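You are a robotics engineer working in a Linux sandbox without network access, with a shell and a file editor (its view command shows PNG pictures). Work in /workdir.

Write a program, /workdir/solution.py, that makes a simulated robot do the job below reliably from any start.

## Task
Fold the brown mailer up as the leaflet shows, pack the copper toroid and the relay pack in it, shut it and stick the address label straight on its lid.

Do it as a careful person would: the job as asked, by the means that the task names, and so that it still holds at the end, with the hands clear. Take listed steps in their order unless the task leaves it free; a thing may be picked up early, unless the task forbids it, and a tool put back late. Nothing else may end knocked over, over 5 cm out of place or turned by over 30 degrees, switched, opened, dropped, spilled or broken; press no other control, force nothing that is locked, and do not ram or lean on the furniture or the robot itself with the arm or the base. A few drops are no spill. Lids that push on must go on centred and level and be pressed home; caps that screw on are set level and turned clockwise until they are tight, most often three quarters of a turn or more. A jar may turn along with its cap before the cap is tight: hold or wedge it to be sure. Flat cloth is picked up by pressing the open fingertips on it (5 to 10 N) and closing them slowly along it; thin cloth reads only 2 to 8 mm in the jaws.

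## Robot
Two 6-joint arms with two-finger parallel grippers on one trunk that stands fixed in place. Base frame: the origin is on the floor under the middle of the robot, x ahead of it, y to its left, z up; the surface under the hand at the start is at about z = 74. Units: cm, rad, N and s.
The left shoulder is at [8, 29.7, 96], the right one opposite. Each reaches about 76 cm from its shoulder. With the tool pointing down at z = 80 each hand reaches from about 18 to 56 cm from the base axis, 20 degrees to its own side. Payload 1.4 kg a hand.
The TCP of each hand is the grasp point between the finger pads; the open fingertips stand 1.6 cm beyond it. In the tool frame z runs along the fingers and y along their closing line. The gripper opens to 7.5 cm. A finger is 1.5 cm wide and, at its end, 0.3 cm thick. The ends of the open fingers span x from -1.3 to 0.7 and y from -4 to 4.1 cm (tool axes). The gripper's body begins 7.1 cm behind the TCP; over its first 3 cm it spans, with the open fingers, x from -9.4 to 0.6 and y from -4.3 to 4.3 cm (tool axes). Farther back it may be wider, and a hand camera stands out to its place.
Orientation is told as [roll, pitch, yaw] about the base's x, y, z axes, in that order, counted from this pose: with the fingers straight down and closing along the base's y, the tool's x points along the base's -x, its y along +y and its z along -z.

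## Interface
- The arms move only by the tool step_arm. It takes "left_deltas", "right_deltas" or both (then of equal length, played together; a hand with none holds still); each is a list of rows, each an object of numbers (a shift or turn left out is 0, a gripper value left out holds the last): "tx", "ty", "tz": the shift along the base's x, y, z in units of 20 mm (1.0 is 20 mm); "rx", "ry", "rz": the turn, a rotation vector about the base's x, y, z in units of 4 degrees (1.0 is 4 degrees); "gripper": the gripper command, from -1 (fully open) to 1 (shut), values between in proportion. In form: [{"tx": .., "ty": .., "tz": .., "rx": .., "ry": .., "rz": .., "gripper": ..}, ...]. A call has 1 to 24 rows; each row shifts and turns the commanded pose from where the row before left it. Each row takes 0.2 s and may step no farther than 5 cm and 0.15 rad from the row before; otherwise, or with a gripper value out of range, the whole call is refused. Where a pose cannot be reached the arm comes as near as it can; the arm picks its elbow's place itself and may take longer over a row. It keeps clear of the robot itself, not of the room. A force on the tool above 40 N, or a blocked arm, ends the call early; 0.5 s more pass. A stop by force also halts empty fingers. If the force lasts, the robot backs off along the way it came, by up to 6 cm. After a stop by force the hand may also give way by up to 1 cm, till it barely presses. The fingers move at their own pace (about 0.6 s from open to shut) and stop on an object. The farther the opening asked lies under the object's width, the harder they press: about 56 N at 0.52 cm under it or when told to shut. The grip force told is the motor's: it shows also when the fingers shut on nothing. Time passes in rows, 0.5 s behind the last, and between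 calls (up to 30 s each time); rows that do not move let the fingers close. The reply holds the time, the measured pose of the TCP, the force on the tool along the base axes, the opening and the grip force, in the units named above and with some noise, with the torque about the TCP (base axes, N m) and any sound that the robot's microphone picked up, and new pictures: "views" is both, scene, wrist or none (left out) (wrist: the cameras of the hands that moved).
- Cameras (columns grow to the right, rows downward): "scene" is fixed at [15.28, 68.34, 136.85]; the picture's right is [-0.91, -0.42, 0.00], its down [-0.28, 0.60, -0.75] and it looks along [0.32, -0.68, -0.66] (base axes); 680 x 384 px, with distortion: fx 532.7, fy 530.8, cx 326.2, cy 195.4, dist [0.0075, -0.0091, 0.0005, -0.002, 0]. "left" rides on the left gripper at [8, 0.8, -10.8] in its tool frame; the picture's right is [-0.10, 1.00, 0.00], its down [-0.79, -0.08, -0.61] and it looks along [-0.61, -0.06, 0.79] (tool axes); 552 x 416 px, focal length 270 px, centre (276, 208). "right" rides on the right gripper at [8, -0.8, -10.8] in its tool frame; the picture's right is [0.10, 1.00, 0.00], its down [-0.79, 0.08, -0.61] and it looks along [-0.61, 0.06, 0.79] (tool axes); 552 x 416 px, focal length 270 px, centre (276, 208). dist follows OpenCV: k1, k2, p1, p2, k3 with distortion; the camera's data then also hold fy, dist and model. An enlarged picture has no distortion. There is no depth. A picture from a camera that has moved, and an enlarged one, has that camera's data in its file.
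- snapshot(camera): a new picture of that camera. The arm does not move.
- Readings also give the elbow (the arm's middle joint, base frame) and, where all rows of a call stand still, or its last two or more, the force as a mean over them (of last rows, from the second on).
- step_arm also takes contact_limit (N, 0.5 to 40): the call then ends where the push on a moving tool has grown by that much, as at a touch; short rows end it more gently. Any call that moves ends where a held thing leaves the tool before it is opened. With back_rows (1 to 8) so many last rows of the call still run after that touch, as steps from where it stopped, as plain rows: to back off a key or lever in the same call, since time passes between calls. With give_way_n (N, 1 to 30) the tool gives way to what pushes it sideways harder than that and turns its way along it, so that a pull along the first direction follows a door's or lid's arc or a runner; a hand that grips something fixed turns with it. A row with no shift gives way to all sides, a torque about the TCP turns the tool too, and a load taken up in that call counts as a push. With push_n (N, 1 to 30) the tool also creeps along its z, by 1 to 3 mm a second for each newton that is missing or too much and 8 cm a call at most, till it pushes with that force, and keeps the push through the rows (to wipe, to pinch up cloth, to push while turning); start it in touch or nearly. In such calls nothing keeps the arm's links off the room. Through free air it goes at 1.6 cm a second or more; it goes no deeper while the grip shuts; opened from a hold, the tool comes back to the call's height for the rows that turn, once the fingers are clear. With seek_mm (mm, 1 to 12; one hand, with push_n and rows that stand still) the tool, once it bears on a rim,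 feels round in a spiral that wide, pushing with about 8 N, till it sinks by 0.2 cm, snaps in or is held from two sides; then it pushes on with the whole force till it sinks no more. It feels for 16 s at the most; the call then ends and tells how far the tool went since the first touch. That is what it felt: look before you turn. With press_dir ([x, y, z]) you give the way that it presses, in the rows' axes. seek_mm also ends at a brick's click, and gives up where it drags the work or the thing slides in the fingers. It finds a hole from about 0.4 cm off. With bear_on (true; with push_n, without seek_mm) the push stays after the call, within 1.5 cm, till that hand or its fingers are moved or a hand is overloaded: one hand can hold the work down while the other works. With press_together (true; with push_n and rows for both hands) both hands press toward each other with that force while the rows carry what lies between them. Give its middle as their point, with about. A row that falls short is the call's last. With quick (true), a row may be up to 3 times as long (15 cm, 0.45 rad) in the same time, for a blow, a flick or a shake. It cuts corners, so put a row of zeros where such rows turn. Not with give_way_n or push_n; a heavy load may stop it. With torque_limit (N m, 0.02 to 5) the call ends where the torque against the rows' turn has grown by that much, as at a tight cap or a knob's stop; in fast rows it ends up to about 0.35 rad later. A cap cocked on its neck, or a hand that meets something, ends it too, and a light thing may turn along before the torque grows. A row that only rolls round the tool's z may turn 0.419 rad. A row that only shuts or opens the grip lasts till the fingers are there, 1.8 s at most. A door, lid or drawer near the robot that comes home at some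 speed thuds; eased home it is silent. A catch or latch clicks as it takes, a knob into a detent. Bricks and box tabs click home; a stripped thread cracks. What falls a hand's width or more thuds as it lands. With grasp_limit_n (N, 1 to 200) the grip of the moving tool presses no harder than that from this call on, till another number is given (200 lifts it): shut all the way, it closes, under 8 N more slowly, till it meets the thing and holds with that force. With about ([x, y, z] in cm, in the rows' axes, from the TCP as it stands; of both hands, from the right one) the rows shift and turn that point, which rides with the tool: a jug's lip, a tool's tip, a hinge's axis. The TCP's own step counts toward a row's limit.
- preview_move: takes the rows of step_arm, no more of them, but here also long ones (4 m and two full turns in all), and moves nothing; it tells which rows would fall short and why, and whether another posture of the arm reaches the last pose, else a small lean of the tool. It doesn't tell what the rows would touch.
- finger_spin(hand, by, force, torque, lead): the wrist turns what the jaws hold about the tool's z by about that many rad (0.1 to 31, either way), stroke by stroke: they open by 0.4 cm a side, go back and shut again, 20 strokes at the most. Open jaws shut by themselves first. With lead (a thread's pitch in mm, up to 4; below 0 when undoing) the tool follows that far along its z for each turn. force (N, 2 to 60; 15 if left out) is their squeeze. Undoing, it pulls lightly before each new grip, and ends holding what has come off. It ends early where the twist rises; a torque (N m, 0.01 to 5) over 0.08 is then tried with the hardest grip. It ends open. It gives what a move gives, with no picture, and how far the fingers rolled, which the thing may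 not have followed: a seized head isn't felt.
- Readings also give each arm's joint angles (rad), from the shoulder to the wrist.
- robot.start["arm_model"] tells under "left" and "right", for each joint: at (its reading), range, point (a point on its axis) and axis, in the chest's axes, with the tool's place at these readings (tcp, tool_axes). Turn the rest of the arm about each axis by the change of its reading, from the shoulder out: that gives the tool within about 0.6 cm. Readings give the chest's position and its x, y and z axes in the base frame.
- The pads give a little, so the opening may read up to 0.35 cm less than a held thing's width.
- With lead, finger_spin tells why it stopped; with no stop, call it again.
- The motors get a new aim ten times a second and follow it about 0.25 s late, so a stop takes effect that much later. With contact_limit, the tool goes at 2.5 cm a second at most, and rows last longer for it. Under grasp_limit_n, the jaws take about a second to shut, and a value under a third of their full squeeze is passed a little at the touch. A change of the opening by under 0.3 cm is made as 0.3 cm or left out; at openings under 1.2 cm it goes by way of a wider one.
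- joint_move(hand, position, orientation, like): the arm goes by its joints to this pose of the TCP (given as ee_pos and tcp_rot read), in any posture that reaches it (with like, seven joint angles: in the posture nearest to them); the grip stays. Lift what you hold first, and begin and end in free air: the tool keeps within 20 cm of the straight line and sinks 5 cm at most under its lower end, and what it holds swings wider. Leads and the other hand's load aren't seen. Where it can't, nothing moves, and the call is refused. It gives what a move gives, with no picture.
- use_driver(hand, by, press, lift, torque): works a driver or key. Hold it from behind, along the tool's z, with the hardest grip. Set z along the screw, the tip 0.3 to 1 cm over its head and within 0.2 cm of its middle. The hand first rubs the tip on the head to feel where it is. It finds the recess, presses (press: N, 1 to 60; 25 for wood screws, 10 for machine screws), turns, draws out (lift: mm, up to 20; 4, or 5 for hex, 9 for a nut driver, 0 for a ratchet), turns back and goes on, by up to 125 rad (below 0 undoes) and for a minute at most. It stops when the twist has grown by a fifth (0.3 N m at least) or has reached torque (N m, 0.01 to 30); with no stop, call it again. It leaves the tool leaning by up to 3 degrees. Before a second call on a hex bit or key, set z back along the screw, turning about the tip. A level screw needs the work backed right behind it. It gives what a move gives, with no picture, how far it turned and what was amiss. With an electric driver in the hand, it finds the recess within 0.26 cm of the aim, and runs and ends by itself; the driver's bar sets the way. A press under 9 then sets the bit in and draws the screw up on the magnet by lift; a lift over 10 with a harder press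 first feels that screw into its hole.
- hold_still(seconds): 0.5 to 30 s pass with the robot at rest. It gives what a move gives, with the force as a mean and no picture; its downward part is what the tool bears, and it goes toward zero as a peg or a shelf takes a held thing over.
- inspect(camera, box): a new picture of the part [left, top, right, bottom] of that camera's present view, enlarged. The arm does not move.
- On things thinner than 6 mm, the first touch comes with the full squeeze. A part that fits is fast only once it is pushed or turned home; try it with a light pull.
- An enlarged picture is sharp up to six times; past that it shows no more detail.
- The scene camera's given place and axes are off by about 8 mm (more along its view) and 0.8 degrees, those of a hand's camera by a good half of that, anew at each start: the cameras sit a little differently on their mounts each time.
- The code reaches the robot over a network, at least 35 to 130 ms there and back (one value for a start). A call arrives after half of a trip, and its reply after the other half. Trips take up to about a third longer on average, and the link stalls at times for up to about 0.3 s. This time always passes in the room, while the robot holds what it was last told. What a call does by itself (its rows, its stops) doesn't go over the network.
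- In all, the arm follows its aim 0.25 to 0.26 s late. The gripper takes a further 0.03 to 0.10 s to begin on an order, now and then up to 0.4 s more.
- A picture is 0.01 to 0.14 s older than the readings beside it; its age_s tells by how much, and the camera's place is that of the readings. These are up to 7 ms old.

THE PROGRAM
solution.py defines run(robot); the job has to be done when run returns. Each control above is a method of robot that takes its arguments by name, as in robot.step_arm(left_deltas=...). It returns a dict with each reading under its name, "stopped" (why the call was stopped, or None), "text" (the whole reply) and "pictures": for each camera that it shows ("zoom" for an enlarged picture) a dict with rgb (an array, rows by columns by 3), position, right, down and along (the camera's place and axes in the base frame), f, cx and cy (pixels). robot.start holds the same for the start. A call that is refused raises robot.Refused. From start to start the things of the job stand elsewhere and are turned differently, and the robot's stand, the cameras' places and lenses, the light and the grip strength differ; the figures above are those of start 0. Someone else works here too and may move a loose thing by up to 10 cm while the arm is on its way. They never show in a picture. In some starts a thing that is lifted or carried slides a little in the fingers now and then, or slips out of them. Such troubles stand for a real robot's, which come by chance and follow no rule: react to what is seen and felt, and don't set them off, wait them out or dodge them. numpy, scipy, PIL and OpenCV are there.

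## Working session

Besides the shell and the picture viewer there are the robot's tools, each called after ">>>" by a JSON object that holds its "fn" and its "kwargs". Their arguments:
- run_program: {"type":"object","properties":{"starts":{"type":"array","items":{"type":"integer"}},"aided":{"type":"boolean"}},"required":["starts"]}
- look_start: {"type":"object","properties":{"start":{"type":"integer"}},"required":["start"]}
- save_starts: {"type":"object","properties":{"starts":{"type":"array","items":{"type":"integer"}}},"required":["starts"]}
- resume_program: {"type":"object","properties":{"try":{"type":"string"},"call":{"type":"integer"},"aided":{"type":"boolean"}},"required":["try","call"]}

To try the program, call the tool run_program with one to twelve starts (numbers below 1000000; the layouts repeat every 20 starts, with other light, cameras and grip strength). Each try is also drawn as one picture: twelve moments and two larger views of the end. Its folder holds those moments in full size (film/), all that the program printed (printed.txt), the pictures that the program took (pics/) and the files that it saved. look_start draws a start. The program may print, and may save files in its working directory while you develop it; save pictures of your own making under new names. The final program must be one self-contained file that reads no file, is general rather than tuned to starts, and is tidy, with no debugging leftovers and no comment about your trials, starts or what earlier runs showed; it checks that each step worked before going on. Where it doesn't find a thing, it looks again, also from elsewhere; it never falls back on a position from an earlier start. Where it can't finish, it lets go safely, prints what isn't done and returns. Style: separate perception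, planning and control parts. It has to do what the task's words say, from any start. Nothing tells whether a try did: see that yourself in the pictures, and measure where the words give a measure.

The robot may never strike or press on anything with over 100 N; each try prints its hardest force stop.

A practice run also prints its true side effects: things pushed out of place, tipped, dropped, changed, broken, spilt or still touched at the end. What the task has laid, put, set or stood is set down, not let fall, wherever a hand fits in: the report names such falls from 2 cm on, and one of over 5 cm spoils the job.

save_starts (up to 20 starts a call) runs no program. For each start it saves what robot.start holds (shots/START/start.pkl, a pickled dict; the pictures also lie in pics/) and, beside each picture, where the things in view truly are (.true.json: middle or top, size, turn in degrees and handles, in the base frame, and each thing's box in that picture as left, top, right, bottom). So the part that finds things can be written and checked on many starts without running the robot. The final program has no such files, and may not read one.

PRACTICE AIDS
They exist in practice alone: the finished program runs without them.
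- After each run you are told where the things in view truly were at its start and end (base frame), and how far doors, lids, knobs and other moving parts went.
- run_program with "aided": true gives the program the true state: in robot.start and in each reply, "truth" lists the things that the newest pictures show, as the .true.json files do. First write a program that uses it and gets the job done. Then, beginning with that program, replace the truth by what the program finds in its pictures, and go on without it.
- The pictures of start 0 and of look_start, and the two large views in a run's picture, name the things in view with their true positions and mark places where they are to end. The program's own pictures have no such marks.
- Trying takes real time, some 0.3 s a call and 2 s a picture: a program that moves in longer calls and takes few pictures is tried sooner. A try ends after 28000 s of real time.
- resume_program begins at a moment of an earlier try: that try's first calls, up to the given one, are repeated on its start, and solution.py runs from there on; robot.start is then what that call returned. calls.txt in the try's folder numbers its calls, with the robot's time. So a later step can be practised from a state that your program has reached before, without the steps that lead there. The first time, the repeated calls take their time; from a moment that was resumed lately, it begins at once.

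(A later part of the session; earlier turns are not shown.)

View /workdir/v/a.jpg

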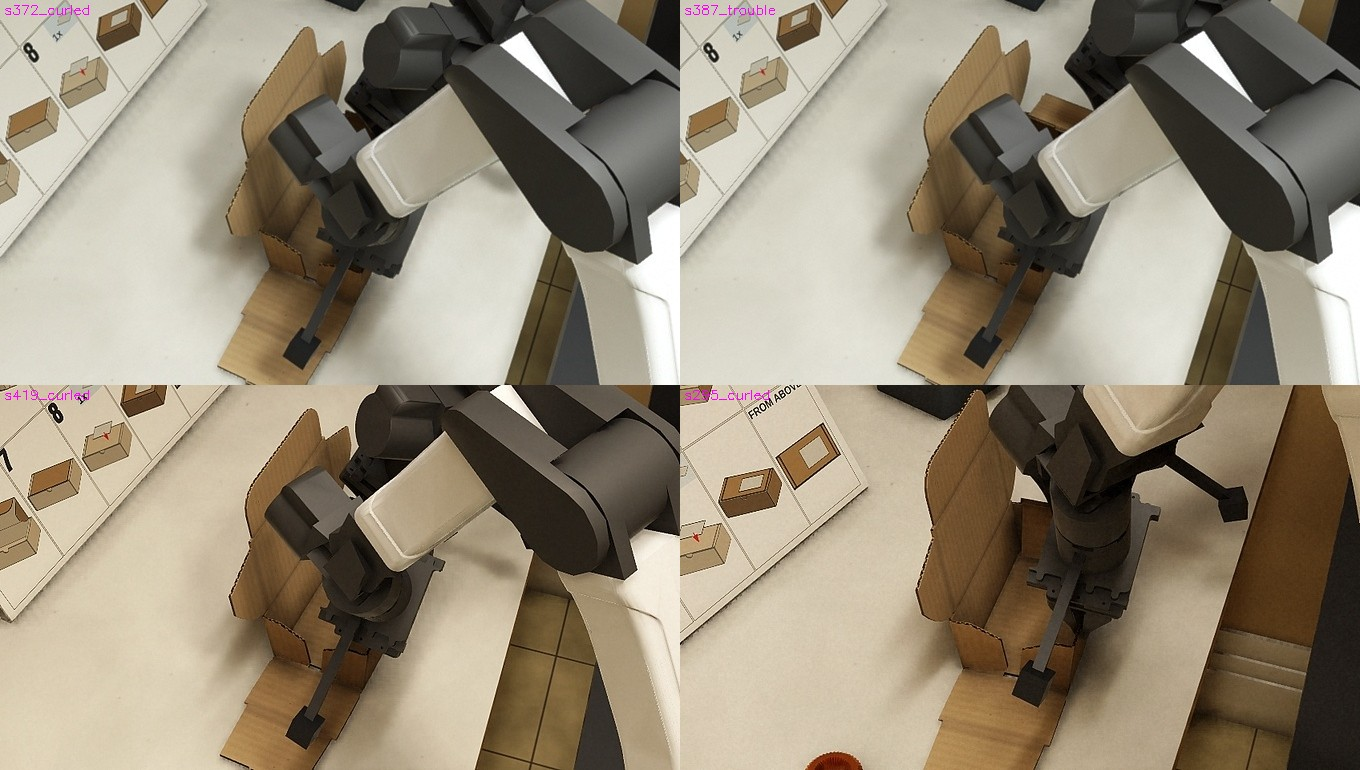

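```bash
cd /workdir && ls && wc -l src/*
```

```text
an0.py
an1.py
an10.py
an11.py
an12.py
an13.py
an14.py
an15.py
an16.py
an17.py
an18.py
an19.py
an2.py
an20.py
an21.py
an22.py
an23.py
an24.py
an25.py
an26.py
an27.py
an28.py
an29.py
an3.py
an30.py
an31.py
an32.py
an33.py
an34.py
an35.py
an36.py
an37.py
an38.py
an4.py
an40.py
an41.py
an42.py
an43.py
an5.py
an50.py
an51.py
an52.py
an6.py
an7.py
an8.py
an9.py
build.py
calfit.py
calmodel.py
coll.pkl
collx.npy
e1.py
ed1.py
ed2.py
ed3.py
ed4.py
exp
geo0.py
kp.py
last.sh
lay.py
mont.py
o.sh
old
pics
reach.py
rect.py
runs
shots
solution.py
src
start0
su.py
sub.py
v
vj.py
   181 src/00_head.py
    91 src/10_mailer.py
   198 src/20_belief.py
   203 src/21_survey.py
   212 src/22_tracking.py
   144 src/30_reach.py
    95 src/32_routes.py
   204 src/35_strokes.py
   334 src/36_pushes.py
   180 src/37_places.py
   177 src/38_things.py
   226 src/40_control.py
   205 src/45_watching.py
   347 src/50_folding.py
   162 src/55_things.py
   232 src/60_job.py
  3191 total
```

```bash
cd /workdir && cat src/50_folding.py
```

```text
# ---------------------------------------------------------------- control: working on the card


class Bench:
    """Both hands at work on the mailer."""

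    def __init__(self, rig, watcher):
        self.rig, self.belief, self.room, self.arms = rig, rig.belief, rig.room, rig.arms
        self.watcher, self.holding, self.misses = watcher, {}, collections.Counter()

    def play(self, frame, options=None, **paths):
        self.rig.play({hand: [step.within(frame) for step in path] for hand, path in paths.items()}, **options or {})

    def slide(self, plan):
        """Slides the mailer along a path under the fingertips."""
        self.rig.travel(dict.fromkeys(HANDS, 0), **{hand: raised(tools[0], 3) for hand, tools in plan.tools.items()})
        self.rig.settle(*HANDS, within=0.25, tries=2)
        self.watcher.look(*HANDS)
        self.rig.play({hand: [Step(raised(tools[0], z)) for z in (2, 1.1)] + touch_down(tools[0], plan.PRESS) for hand, tools in plan.tools.items()})
        tips = lambda: np.array([apply(self.arms[hand].tool, FINGERTIP) for hand in HANDS]) * [1, 1, 0]
        held, more = apply(inv(self.belief.box), tips()), np.zeros((2, 3))
        pull = lambda way: plan.PRESS * (plan.DRAG * way / max(np.linalg.norm(way), 0.5) - Z)
        self.rig.play({hand: [Step(b, force=pull((b - a)[:3, 3])) for a, b in zip(tools, tools[1:])] for hand, tools in plan.tools.items()})
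        for _ in range(3):
            lags = apply(plan.path[-1], held) - tips()
            self.note("slid", "left", lags=lags[:, :2].ravel(), right=self.rig.reply["right_wrist_force"])
            if np.linalg.norm(lags, axis=1).max() < 0.6:
                break
            more = more * (np.sum(more * lags, 1, keepdims=True) > 0) + np.clip(lags, -0.8, 0.8)
            self.rig.play({hand: [Step(plan.tools[hand][-1], force=pull(lag) + extra)] * 2 for hand, lag, extra in zip(HANDS, lags, more)})
        (u, v, _), (x, y, _) = held[1] - held[0], np.diff(tips(), axis=0)[0]
        turn = math.atan2(y, x) - math.atan2(v, u)
        self.belief.put(level(*(tips().mean(0) - rot(Z * turn) @ held.mean(0))[:2], turn), 0.8, 4)
        self.let_go(HANDS, 3)

    def carry(self, plan):
        """Slides the mailer along a path by its front wall."""
        hand, grip = plan.hand, plan.grip
        self.take_hold(hand, grip, **{OTHER[hand]: rest_pose(OTHER[hand])})
        self.rig.play({hand: [Step(frame @ grip.tool) for frame in plan.path[1:]]})
        self.rig.settle(hand, within=0.2, tries=2)
        self.belief.put(plan.path[-1], 0.6, 3)
        self.holding[hand] = (plan.path[-1], grip)
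        self.release(hand)

    def tip(self, hand, frame, own=(0, 0, TIP)):
        """Where a point of the tool is, in the mailer's frame."""
        return apply(inv(frame) @ self.arms[hand].tool, own)

    def stand_on(self, hand, frame, start, at, press):
        """Touches down gently; returns the press to ask for so that the force read comes to the wanted one."""
        gentle = press - 7
        self.play(frame, **{hand: touch_down(start, gentle, at)})
        return float(np.clip(press + gentle - self.rig.reply[hand + "_wrist_force"][2], gentle, press + 2))

    def catch_edge(self, plan, frame, angle=0.0):
        """Shuts the fingers on an edge, from try to try a little differently, and raises it a bit; returns the tool's
        first pose, the press and the last step."""
        hand, attempt = plan.hand, self.misses[plan.hand]
        start, at = plan.start(angle, attempt), plan.standing if angle else plan.middle
        self.misses[hand] += 1
        self.rig.go(speed=1, **{hand: frame @ raised(start, 0.7 + plan.edge.length * math.sin(angle))})
        self.rig.settle(hand, within=0.1)
        if angle:
            self.rig.go(speed=0.5, **{hand: frame @ raised(start, 0.7)})
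        press = self.stand_on(hand, frame, start, at, plan.TRIES[attempt % len(plan.TRIES)][2])
        self.play(frame, plan.squeeze, **{hand: [Step(start, 6.0, -Z * press, at)] * 5})
        path = plan.rolling(start, plan.FIRST_ROLL * np.arange(1, 5) / 4, press + 2)
        self.play(frame, plan.squeeze, **{hand: path})
        self.note("catch", hand, attempt=attempt, press=press, squeeze=self.rig.reply[hand + "_finger_force"])
        if self.arms[hand].opening < plan.WIDTH + 0.4 or self.rig.reply[hand + "_finger_force"] < 4:
            self.open_pinch(hand, frame, path[-1])
            raise Trouble("the fingers did not catch the edge")
        self.misses[hand] -= 1
        return start, press + 2, path[-1]

    def pinch(self, plan):
        """Raises a panel's edge with one hand."""
        hand, name, other = plan.hand, plan.edge.name, OTHER[plan.hand]
        self.rig.travel({hand: OPEN}, **{hand: self.belief.box @ raised(plan.start(), 3.5), other: rest_pose(other)})
        self.watcher.look(hand)
        frame, angle = self.belief.box, slope(self.belief.angles, name)
        start, press, _ = self.catch_edge(plan, frame, angle * (angle > rad(4)))
        path = plan.rolling(start, np.r_[plan.FIRST_ROLL, np.linspace(plan.FIRST_ROLL, plan.roll, 9)], press)
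        self.play(frame, plan.squeeze, **{hand: path})
        self.rig.robot.hold_still(seconds=10)
        self.note("rolled", hand)
        self.open_pinch(hand, frame, path[-1])
        self.belief.expect(name, deg(self.belief.angles[name]) + 11, 8)

    def fold_over(self, plan, end=143, dwell=8):
        """Pushes a raised panel over to an angle, so that its crease takes a set."""
        hand, holder, edge, frame = plan.hand, OTHER[plan.hand], plan.edge, self.belief.box
        start = self.belief.angles[edge.name]
        depth = min(plan.DEPTH, edge.length * math.sin(start) - 0.4)
        self.rig.travel(dict.fromkeys(HANDS, 0), **{hand: frame @ plan.tool(start, -1.5, 1.0), holder: frame @ plan.hold.approach})
        path = [Step(plan.tool(start, depth * k, beyond)) for k, beyond in ((0, 0.9), (1, 0.9), (1, 0.7), (1, 0.4), (1, 0.1))]
        path += [Step(plan.tool(start, depth), force=-edge.out * push) for push in (1.5, 3)]
        self.play(frame, **{hand: path, holder: plan.hold.taking()})
        self.holding[holder] = (frame, plan.hold)
        angles = np.r_[np.arange(deg(start) + 5, 55, 5), np.arange(max(60, deg(start) + 5), end, 9), end]
        extra = 0.0
        for part in np.split(angles, np.searchsorted(angles, [65, 100, 130])):
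            path = [Step(plan.tool(rad(a), depth), force=edge.direction(rad(a + 90)) * edge.moment / (edge.length - depth)
                         - edge.out * (np.interp(a, [30, 70], [3, 0]) + extra * math.sin(rad(a))) - Z * np.interp(a, [140, 175], [0, 5]))
                    for a in part]
            if path:
                self.play(frame, **{hand: path})
                lag = self.tip(hand, frame, plan.corner) - apply(path[-1].target, plan.corner)
                extra += 1.5 * (lag @ edge.out) * (part[-1] > 80)
                self.note("at", hand, angle=part[-1], lag=lag)
        self.rig.robot.hold_still(seconds=dwell)
        path = [Step(plan.tool(rad(a), depth)) for a in np.arange(end - 14, 75, -14)]
        self.play(frame, **{hand: path + [Step(pose(edge.out * 0.5 * k + Z * 0.9 * k) @ path[-1].target) for k in (1, 2, 3)]})
        self.belief.nudged(0.2, 1)
        self.belief.expect(edge.name, 0.56 * end, 7)

    def take_hold(self, holder, hold, widths=None, **goals):
        """Brings the holding hand to its hold, unless it is there already; the other hand goes to its goal."""
        widths = dict(widths or {})
        there = holder in self.holding and gap(self.holding[holder][1].tool, hold.tool)[0] < 0.1
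        self.release(*goals, *[] if there else [holder])
        if not there:
            widths[holder], goals[holder] = hold.width, self.belief.box @ hold.approach
        if goals:
            self.rig.travel(widths, **goals)
        if not there:
            self.rig.settle(holder, within=0.15, tries=2)
            self.watcher.look(holder)
            self.play(self.belief.box, **{holder: hold.taking()})
            self.holding[holder] = (self.belief.box, hold)
            self.belief.nudged(0.2, 1.5)
            if isinstance(hold, FrontGrip):
                self.belief.expect("front", 89, 2)
        if OTHER[holder] in widths:
            self.rig.settle(OTHER[holder], within=0.25, tries=2)
            self.watcher.look(OTHER[holder])

    def release(self, *hands):
        """Takes these hands off the mailer, if they hold it."""
        held = {hand: self.holding.pop(hand) for hand in hands if hand in self.holding}
        for part in (lambda hold: hold.loosening(), lambda hold: hold.leaving()):
            paths = {hand: [step.within(frame) for step in part(hold)] for hand, (frame, hold) in held.items() if part(hold)}
            if paths:
                self.rig.play(paths)
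        for _, hold in held.values():
            if isinstance(hold, FrontGrip) and not self.watcher.locked:
                self.belief.expect("front", deg(hold.wall), 4)

    def reach_in(self, plan):
        first = plan.stages[0]
        self.play(self.belief.box, **{plan.hand: [Step(plan.drawn_back(first, share)) for share in (0.75, 0.5, 0.3, 0.15, 0, 0)]})

    def push(self, plan, dwell=0):
        first = plan.stages[0]
        self.take_hold(OTHER[plan.hand], plan.hold, {plan.hand: first.width}, **{plan.hand: self.belief.box @ plan.drawn_back(first)})
        self.reach_in(plan)
        self.sweep(plan)
        self.come_back(plan, dwell)

    def swing(self, plan, dwell):
        """Creases a panel by gripping it and turning it about its hinge."""
        hand, (first, gripped) = plan.hand, plan.stages[:2]
        self.take_hold(OTHER[hand], plan.hold, {hand: first.width}, **{hand: self.belief.box @ plan.drawn_back(first)})
        self.reach_in(plan)
        self.play(self.belief.box, **{hand: [plan.step(gripped)] * 4})
        self.note("gripped", hand)
        if self.arms[hand].opening < 0.1:
            raise Trouble(f"the fingers missed the {plan.panel}")
        self.sweep(plan, 1, feedback=plan.panel.endswith("wing"))
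        self.come_back(plan, dwell)
        self.release(OTHER[hand])
        self.belief.nudged(0.5, 2)

    def roll(self, plan):
        """Raises a side wall, rolls its strip over the ears and presses the tab home."""
        side, holder, s = plan.hand, OTHER[plan.hand], SIDES[plan.hand]
        axes = plan.stages[0].axes
        under = lambda out, height=0.0: placed(axes, vec(s * (19.2 + out), -2.6, 0.9 + height), tip_corner(axes, -Z))
        self.take_hold(holder, plan.hold, {side: 0}, **{side: self.belief.box @ under(3.5, 2)})
        frame, grip = self.belief.box, self.holding[holder][1]
        own = lambda steps: [step.within(inv(frame) @ self.holding[holder][0]) for step in steps]
        self.play(frame, **{holder: own(grip.lifting((3, 7, 11, 15, 19, 19))),
                            side: [Step(under(3.5, height)) for height in (1.5, 1, 0.6, 0.3, 0.1, 0)]})
        self.rig.settle(*HANDS, within=0.15, tries=2)
        self.play(frame, **{side: [Step(under(out)) for out in (2.6, 1.7, 0.8, 0)]})
        self.note("under", side)
        self.play(frame, **{holder: own(grip.lifting((15, 11, 7, 3, 0)) + [Step(grip.tool, force=grip.force)]),
                            side: [plan.step(stage) for stage in plan.between(*plan.stages[:2], 0.7)]})
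        self.sweep(plan, 1, feedback=False)
        self.note("curled", side)
        self.belief.nudged(0.4, 1.5)
        self.seat_tab(side, frame, plan.stages[-1].axes)
        for part in ("outer", "top", "inner", "front ear", "back ear"):
            self.belief.expect(f"{side} {part}", 89.5, 1)
            self.watcher.locked.add(f"{side} {part}")
        self.belief.expect("front", 88, 3)

    def seat_tab(self, side, frame, axes):
        """Squeezes a rolled wall and strokes it downward until its tab clicks."""
        astride, clicks = lambda z: placed(axes, vec(SIDES[side] * 8.4, 0, z), (0, 0, TIP)), self.rig.clicks
        self.play(frame, **{side: [Step(astride(1.6), 1.7)] * 2 + [Step(astride(1.9), 0)] * 4})
        for squeeze in (6, 7.5, 5):
            self.play(frame, dict(grasp_limit_n=squeeze), **{side: [Step(astride(1.9), 0)] * 6})
            self.note("light", side)
            if self.arms[side].opening < 0.6:
                break
            self.play(frame, **{side: [Step(astride(z), 0, -Z * squeeze * k) for z, k in ((1.6, 0.3), (1.3, 0.6), (1, 0.9), (0.7, 1.2), (0.7, 1.2))]})
            self.note("stroked", side)
            self.play(frame, dict(grasp_limit_n=200), **{side: [Step(astride(1.2), 0)] + [Step(astride(1.2), 1.6)] * 3})
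            if self.rig.clicks > clicks:
                break
            self.play(frame, **{side: [Step(astride(1.9), 1.6)] * 2 + [Step(astride(1.9), 0)] * 4})
        self.play(frame, dict(grasp_limit_n=200), **{side: [Step(astride(1.4) @ pose(-Z * back), 3) for back in (0, 0, 1, 3, 5, 7)]})
        if self.rig.clicks == clicks:
            raise Trouble(f"the {side} wall's tab did not click")

    def shut(self, plan):
        """Leads the creased tuck in behind the front wall and presses the lid down."""
        hand, holder = plan.hand, OTHER[plan.hand]
        self.take_hold(holder, plan.hold, {hand: plan.WIDE}, **{hand: self.belief.box @ plan.approach})
        frame = self.belief.box
        try:
            self.play(frame, **{hand: plan.bending})
            self.note("wedged", hand)
            self.keep_to(hand, frame, plan.leaning)
            self.note("leaned", hand)
            self.release(holder)
            self.keep_to(hand, frame, plan.leading)
            self.note("led", hand)
            self.play(frame, **{hand: plan.pressing})
            self.note("pressed", hand)
            if self.tip(hand, frame, plan.pressing[-1].at)[2] > HEIGHT + 1.1:
                raise Trouble("the lid did not go down")
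            self.rig.robot.hold_still(seconds=30)
            for name in ("lid", "tuck", "left wing", "right wing"):
                self.belief.expect(name, 90, 3)
        finally:
            self.belief.nudged(0.5, 2)
            self.let_go([hand], 3, OPEN)
            self.rig.rise(hand, TABLE_Z + 19)

    def press_lid(self, hand, hold):
        """Holds the lid down until its crease has taken a set."""
        self.rig.travel({hand: 0}, **{hand: self.belief.box @ raised(hold.tool, 4.5), OTHER[hand]: rest_pose(OTHER[hand])})
        self.play(self.belief.box, **{hand: [Step(raised(hold.tool, z), force=-Z * 3) for z in (3.5, 2.7, 2, 1.5)] + hold.taking()})
        self.rig.robot.hold_still(seconds=30)
        self.note("pressed", hand)
        self.play(self.belief.box, **{hand: hold.leaving()})
        self.belief.expect("lid", 87, 4)

    def keep_to(self, hand, frame, path):
        """Plays a path bit by bit, pushing the harder the farther the fingers trail it."""
        more = np.zeros(3)
        for first in range(0, len(path), 2):
            part = path[first:first + 2]
            for _ in range(4):
                self.play(frame, **{hand: [Step(step.target, step.width, step.force + more, step.at) for step in part]})
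                part = part[-1:]
                lag = apply(part[0].target, part[0].at) - self.tip(hand, frame, part[0].at)
                more = more + Push.GAIN * lag
                if np.linalg.norm(lag) < 0.25:
                    break
            self.note("kept", hand, lag=lag, more=more)
            if np.linalg.norm(lag) > 0.9:
                raise Trouble("something is in the hand's way")

    def raise_back_wall(self, push, pinch):
        """One hand lifts the flat back wall a little by its ear; the other slips a finger under the tuck and lifts it over."""
        self.rig.travel({pinch.hand: OPEN, push.hand: 0}, **{pinch.hand: self.belief.box @ raised(pinch.start(), 3.5),
                                                             push.hand: self.belief.box @ push.drawn_back(push.stages[0])})
        self.watcher.look(*HANDS)
        frame = self.belief.box
        *_, lifting = self.catch_edge(pinch, frame)
        self.reach_in(push)
        self.open_pinch(pinch.hand, frame, lifting)
        self.belief.expect("back", 4, 4)
        self.take_hold(pinch.hand, push.hold)
        self.sweep(push)
        self.come_back(push, 0)

    def open_pinch(self, hand, frame, last):
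        self.play(frame, **{hand: [Step(last.target, width, last.force * share, last.at)
                                   for width, share in ((last.width, 0.6), (OPEN, 0.5), (OPEN, 0.4), (OPEN, 0))]})
        self.play(frame, dict(grasp_limit_n=200), **{hand: [Step(raised(last.target, z)) for z in (0.5, 1.5, 3)]})
        self.belief.nudged(0.5, 2)

    def act(self, plan, stages, more=np.zeros(3), then=()):
        """Takes the working hand through these stages of a push, and the holding hand along if it has to tilt the mailer."""
        paths = {plan.hand: [step.within(self.belief.box) for step in [plan.step(stage, more) for stage in stages] + list(then)]}
        if "tilt" in stages[0].angles:
            frame, grip = self.holding[OTHER[plan.hand]]
            paths[OTHER[plan.hand]] = [step.within(frame) for step in grip.lifting([stage.angles["tilt"] for stage in stages])]
        self.rig.play(paths)

    def sweep(self, plan, first=0, feedback=True):
        """Carries out a push from one of its stages on; the holding hand stays down."""
        hand, frame = plan.hand, self.belief.box
        more = np.zeros(3)
        for a, b in zip(plan.stages[first:], plan.stages[first + 1:]):
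            stages = plan.between(a, b)
            for _ in range(1 + plan.CORRECTIONS):
                self.act(plan, stages, more)
                lag = apply(plan.step(b).target, plan.tip(b)) - self.tip(hand, frame, plan.tip(b))
                more, stages = more + plan.GAIN * feedback * lag, [b]
                more *= min(1.0, 5 / (np.linalg.norm(more) + 1e-9))
                if (abs(lag @ plan.normal(b)) < 0.45 and np.linalg.norm(lag) < 0.8) or not feedback:
                    break
            self.note("at", hand, angles=np.array(list(b.angles.values())), lag=lag, more=more)

    def come_back(self, plan, dwell):
        """Lets the crease take its set, and follows the panel back."""
        hand, frame = plan.hand, self.belief.box
        if dwell:
            self.rig.robot.hold_still(seconds=dwell)
        self.note("pushed", hand)
        stages = plan.stages[-1:] + plan.returns
        self.act(plan, [stage for a, b in zip(stages, stages[1:]) for stage in plan.between(a, b, 2.0)])
        self.play(frame, **{hand: [Step(plan.drawn_back(stages[-1], share)) for share in (0, 0.2, 0.5, 1)]})
        self.belief.nudged(0.2, 1)
        for name, angle in stages[-1].angles.items():
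            if name in HINGES and abs(rad(angle) - self.belief.angles[name]) > rad(3):
                self.belief.expect(name, angle, 8)

    def let_go(self, hands, height, width=None):
        goals = {hand: self.arms[hand].goal for hand in hands}
        self.rig.play({hand: [Step(goal, force=-Z * press) for press in (4, 0)] + [Step(raised(goal, z), width) for z in (0.5, 1.5, height)]
                       for hand, goal in goals.items()})

    def back_off(self):
        """After trouble: lets go of whatever the hands hold or press on, and draws them back."""
        card = cKDTree(apply(self.belief.box, mailer_points(self.belief.angles)))
        for hand in sorted(HANDS, key=lambda hand: hand in self.holding):
            arm = self.arms[hand]
            try:
                if hand in self.holding:
                    self.release(hand)
                elif card.query(apply(arm.tool, FINGERTIP))[0] < 3 or apply(arm.tool, FINGERTIP)[2] < TABLE_Z + 3:
                    width = min(max(arm.opening + 1.5, 2.5), OPEN)
                    self.rig.play({hand: [Step(arm.tool @ pose(-Z * back), width) for back in (0, 0.3, 1, 2.5, 4, 5.5)]}, grasp_limit_n=200)
                self.rig.grip(hand, arm.width)
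            except Trouble:
                self.rig.reset_command(hand)
        self.belief.nudged(0.8, 4)

    def note(self, *_, **__):
        pass
```

```bash
cd /workdir && cat src/60_job.py
```

```text
# ---------------------------------------------------------------- the job


class Job:
    """Decides from the state of things what is to be done next."""

    MOST_TRIES = 6

    def __init__(self, robot):
        self.rig = Rig(robot)
        self.belief, self.room = self.rig.belief, self.rig.room
        self.watcher = Watcher(self.rig)
        self.bench = Bench(self.rig, self.watcher)
        self.handling = Handling(self.bench)
        self.tries, self.done, self.parked, self.layout = collections.Counter(), set(), set(), None
        self.moving = []  # the hinges that the present task may move
        self.unchecked = False  # whether an item has been handled since the last look into the mailer
        self.peel = None  # the plan by which the label was taken, while it is in the fingers

    def angle(self, name):
        return deg(self.belief.angles[name])

    @property
    def handy(self):
        """Whether the front wall can be gripped."""
        return self.angle("front") > 55 and self.angle("lid") < 66

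    def short(self, name, wanted, enough):
        """Whether a panel needs more folding; after some tries a smaller angle will do."""
        return self.angle(name) < (wanted if self.tries[name] < 3 else enough)

    def next_task(self):
        """The next task's name, what does it, and the hinges that it may move; None when all is done."""
        open_sides = [side for side in ("right", "left") if side + " outer" not in self.watcher.locked]
        if "calibration" not in self.done:
            return "calibration", self.calibrate, []
        if "clearing" not in self.done:
            return "clearing", self.clear_the_way, []
        if len(open_sides) == 2 and self.short("front", 62, 55):
            return "front", self.fold_front, ["front"]
        if len(open_sides) == 2 and ("back" not in self.done or self.angle("back") < 50):
            return "back", self.fold_back, ["back", "lid"]
        for side, end in [(side, "back") for side in open_sides] + [(side, "front") for side in open_sides[::-1]]:
            name = f"{side} {end} ear"
            if self.short(name, 82, 77):
                return name, functools.partial(self.fold_ear, side, end), [end, name]
        if open_sides and self.angle("back") < (81 if self.tries["uprighting"] < 2 else 0):
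            return "uprighting", self.upright_back, ["back"]
        if open_sides:
            return "rolling", functools.partial(self.roll, open_sides), ["back"]
        if self.unchecked:
            return "contents", self.check_contents, []
        for item in ITEMS:
            if item.name not in self.done:
                return item.name, functools.partial(self.pack, item), []
        if self.angle("lid") < 40:
            for side in ("right", "left"):
                if self.short(side + " wing", 82, 79):
                    return side + " wing", functools.partial(self.fold_wing, side), ["lid", side + " wing"]
            if self.short("tuck", 50, 42):
                return "tuck", self.fold_tuck, ["lid", "tuck"]
        if self.angle("lid") < 66:
            return "lid", self.shut, ["lid", "tuck"]
        if self.short("lid", 86, 78):
            return "lid", self.press_lid, ["lid"]
        if "label" not in self.done:
            return "label", self.stick_label, ["lid"]
        if "smoothing" not in self.done:
            return "smoothing", self.smooth_label, ["lid"]
        return None

    def work(self):
        """Carries out one task after the other, and looks after each what it has achieved."""
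        while (task := self.next_task()) is not None:
            name, action, self.moving = task
            self.tries[name] += 1
            if self.tries[name] > self.MOST_TRIES + 4 * (name in ("front", "back")):
                raise Trouble(f"{name}: it did not work out in several tries")
            try:
                action()
                self.bench.release(*HANDS)
                self.room.caution = 0.0
            except Trouble as trouble:
                print(f"{name}: {trouble}")
                self.bench.back_off()
            self.review(self.moving)

    def review(self, hinges):
        """Measures the mailer anew; tries again if that fails."""
        for _ in range(2):
            try:
                return self.watcher.observe(hinges)
            except Trouble as trouble:
                print(f"looking: {trouble}")
                self.bench.back_off()
        return self.watcher.observe(hinges)

    def prepare(self, planner):
        """A planner's plan for the mailer where it lies; first moves it if there is none, or if it lies awkwardly."""
        goal, home = None, self.layout.home
        for moves in range(10):
            box = self.belief.box
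            plan, cost = planner(box), awkwardness(box, home)
            if plan is not None and (cost < 4 or moves > 4 or not self.handy):
                return plan
            goal = best_frame(self.room, home, self.belief.angles, planner) if goal is None else goal
            if plan is not None and (goal is None or cost < awkwardness(goal, home) + 4):
                return planner(box)
            if goal is None:
                break
            self.move(goal)
        raise Trouble("there is no room for the hands")

    def stroke(self, ways):
        """The first of some ways to work on a panel that there is room for, once the mailer lies well."""
        return self.prepare(lambda frame: fitting(self.room, frame, ways(self.belief.angles), self.belief.angles))

    def move(self, goal):
        angles = self.belief.angles
        path = plan_slide(self.room, self.belief.box, goal, angles)
        carry = Carry(self.room, path, angles) if self.handy else None
        if carry is not None and len(carry.path) > 1:
            self.bench.carry(carry)
        else:
            self.bench.slide(Slide(self.room, path, angles))
        self.review(["front"] if self.angle("front") > 5 else [])

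    def calibrate(self):
        self.watcher.calibrate()
        self.done.add("calibration")

    def clear_the_way(self):
        """Chooses where the mailer is to be folded, and moves an item that is in the way or hard to reach from there."""
        for item in set(ITEMS) - set(self.watcher.places):
            self.watcher.search_item(item)
        self.layout = self.layout or Layout(self.room, self.belief.box)
        for item, place in self.watcher.places.items():
            planner = functools.partial(plan_parking, self.room, item, kept_clear=self.layout.covered)
            if item.name not in self.parked and not self.layout.suits(self.room, item, place) and planner(place) is not None:
                self.handling.transfer(item, planner, False)
                self.tries["clearing"] = 0
                return self.parked.add(item.name)
        self.done.add("clearing")

    def fold_front(self):
        fold, *pinch = self.stroke(front_wall_raisings).chosen
        self.bench.pinch(*pinch) if pinch else self.bench.fold_over(fold)

    def fold_back(self):
        wall = self.angle("back")
        if wall < 14:
            self.bench.raise_back_wall(*self.stroke(back_wall_raisings).chosen)
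        elif wall < 58:
            self.bench.push(self.stroke(lambda angles: back_wall_pushes(angles, wall, 132)))
        else:
            self.bench.push(self.stroke(wall_creases), 20)
            self.done.add("back")

    def fold_ear(self, side, end):
        if end == "back":
            self.bench.push(self.stroke(functools.partial(back_ear_pushes, side)), 2)
        else:
            self.bench.swing(self.stroke(functools.partial(front_ear_swings, side)), 2)

    def upright_back(self):
        self.bench.push(self.stroke(back_wall_uprightings), 10)

    def roll(self, sides):
        plan = self.stroke(functools.partial(rolls, sides))
        self.moving += family(plan.hand + " outer")
        self.bench.roll(plan)

    def pack(self, item):
        planner = lambda place, box: plan_packing(self.room, item, place, box, self.belief.angles)
        if item not in self.watcher.places:
            self.watcher.search_item(item)
        self.prepare(lambda box: planner(self.watcher.places[item], box))
        self.unchecked = True
        self.handling.transfer(item, lambda place: planner(place, self.belief.box), True)
        self.watcher.forget_item(item)

    def check_contents(self):
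        inside = self.watcher.contents()
        for item in inside:
            self.watcher.forget_item(item)
        self.done = self.done - {item.name for item in ITEMS} | {item.name for item in inside}
        self.unchecked, self.tries["contents"] = False, 0

    def fold_wing(self, side):
        self.bench.swing(self.stroke(functools.partial(wing_swings, side)), 25)

    def fold_tuck(self):
        self.bench.swing(self.stroke(tuck_swings), 25)

    def shut(self):
        self.bench.shut(self.stroke(shuttings))

    def press_lid(self):
        self.bench.press_lid(*self.prepare(lambda box: lid_press(self.room, box, (0, -2), 13)))

    def stick_label(self):
        if self.peel is None:
            self.watcher.find_label_again()
            takers = [peel for peel in peels() if peel.can_take(self.room, self.watcher.label)]
            plan = self.prepare(lambda box: next((peel for peel in takers if peel.can_lay(self.room, box, self.belief.angles)), None))
            self.handling.peel(plan)
            self.peel = plan
        frame = self.handling.hover(self.peel)
        if frame is None:
            self.peel = None
            raise Trouble("the fingers did not get the label")
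        self.handling.lay(self.peel, frame)
        self.watcher.label_on_lid()
        self.done.add("label")

    def smooth_label(self):
        self.handling.smooth(self.watcher.label_on_lid())
        self.done.add("smoothing")


def run(robot):
    job = Job(robot)
    try:
        job.watcher.find_mounts()
        job.watcher.survey()
        job.work()
        print("The mailer is folded, packed, shut and labelled.")
    except Trouble as trouble:
        print(f"Not done: {trouble}")
        job.bench.back_off()
    with contextlib.suppress(Trouble):
        job.rig.travel(**{hand: rest_pose(hand) for hand in HANDS})
```

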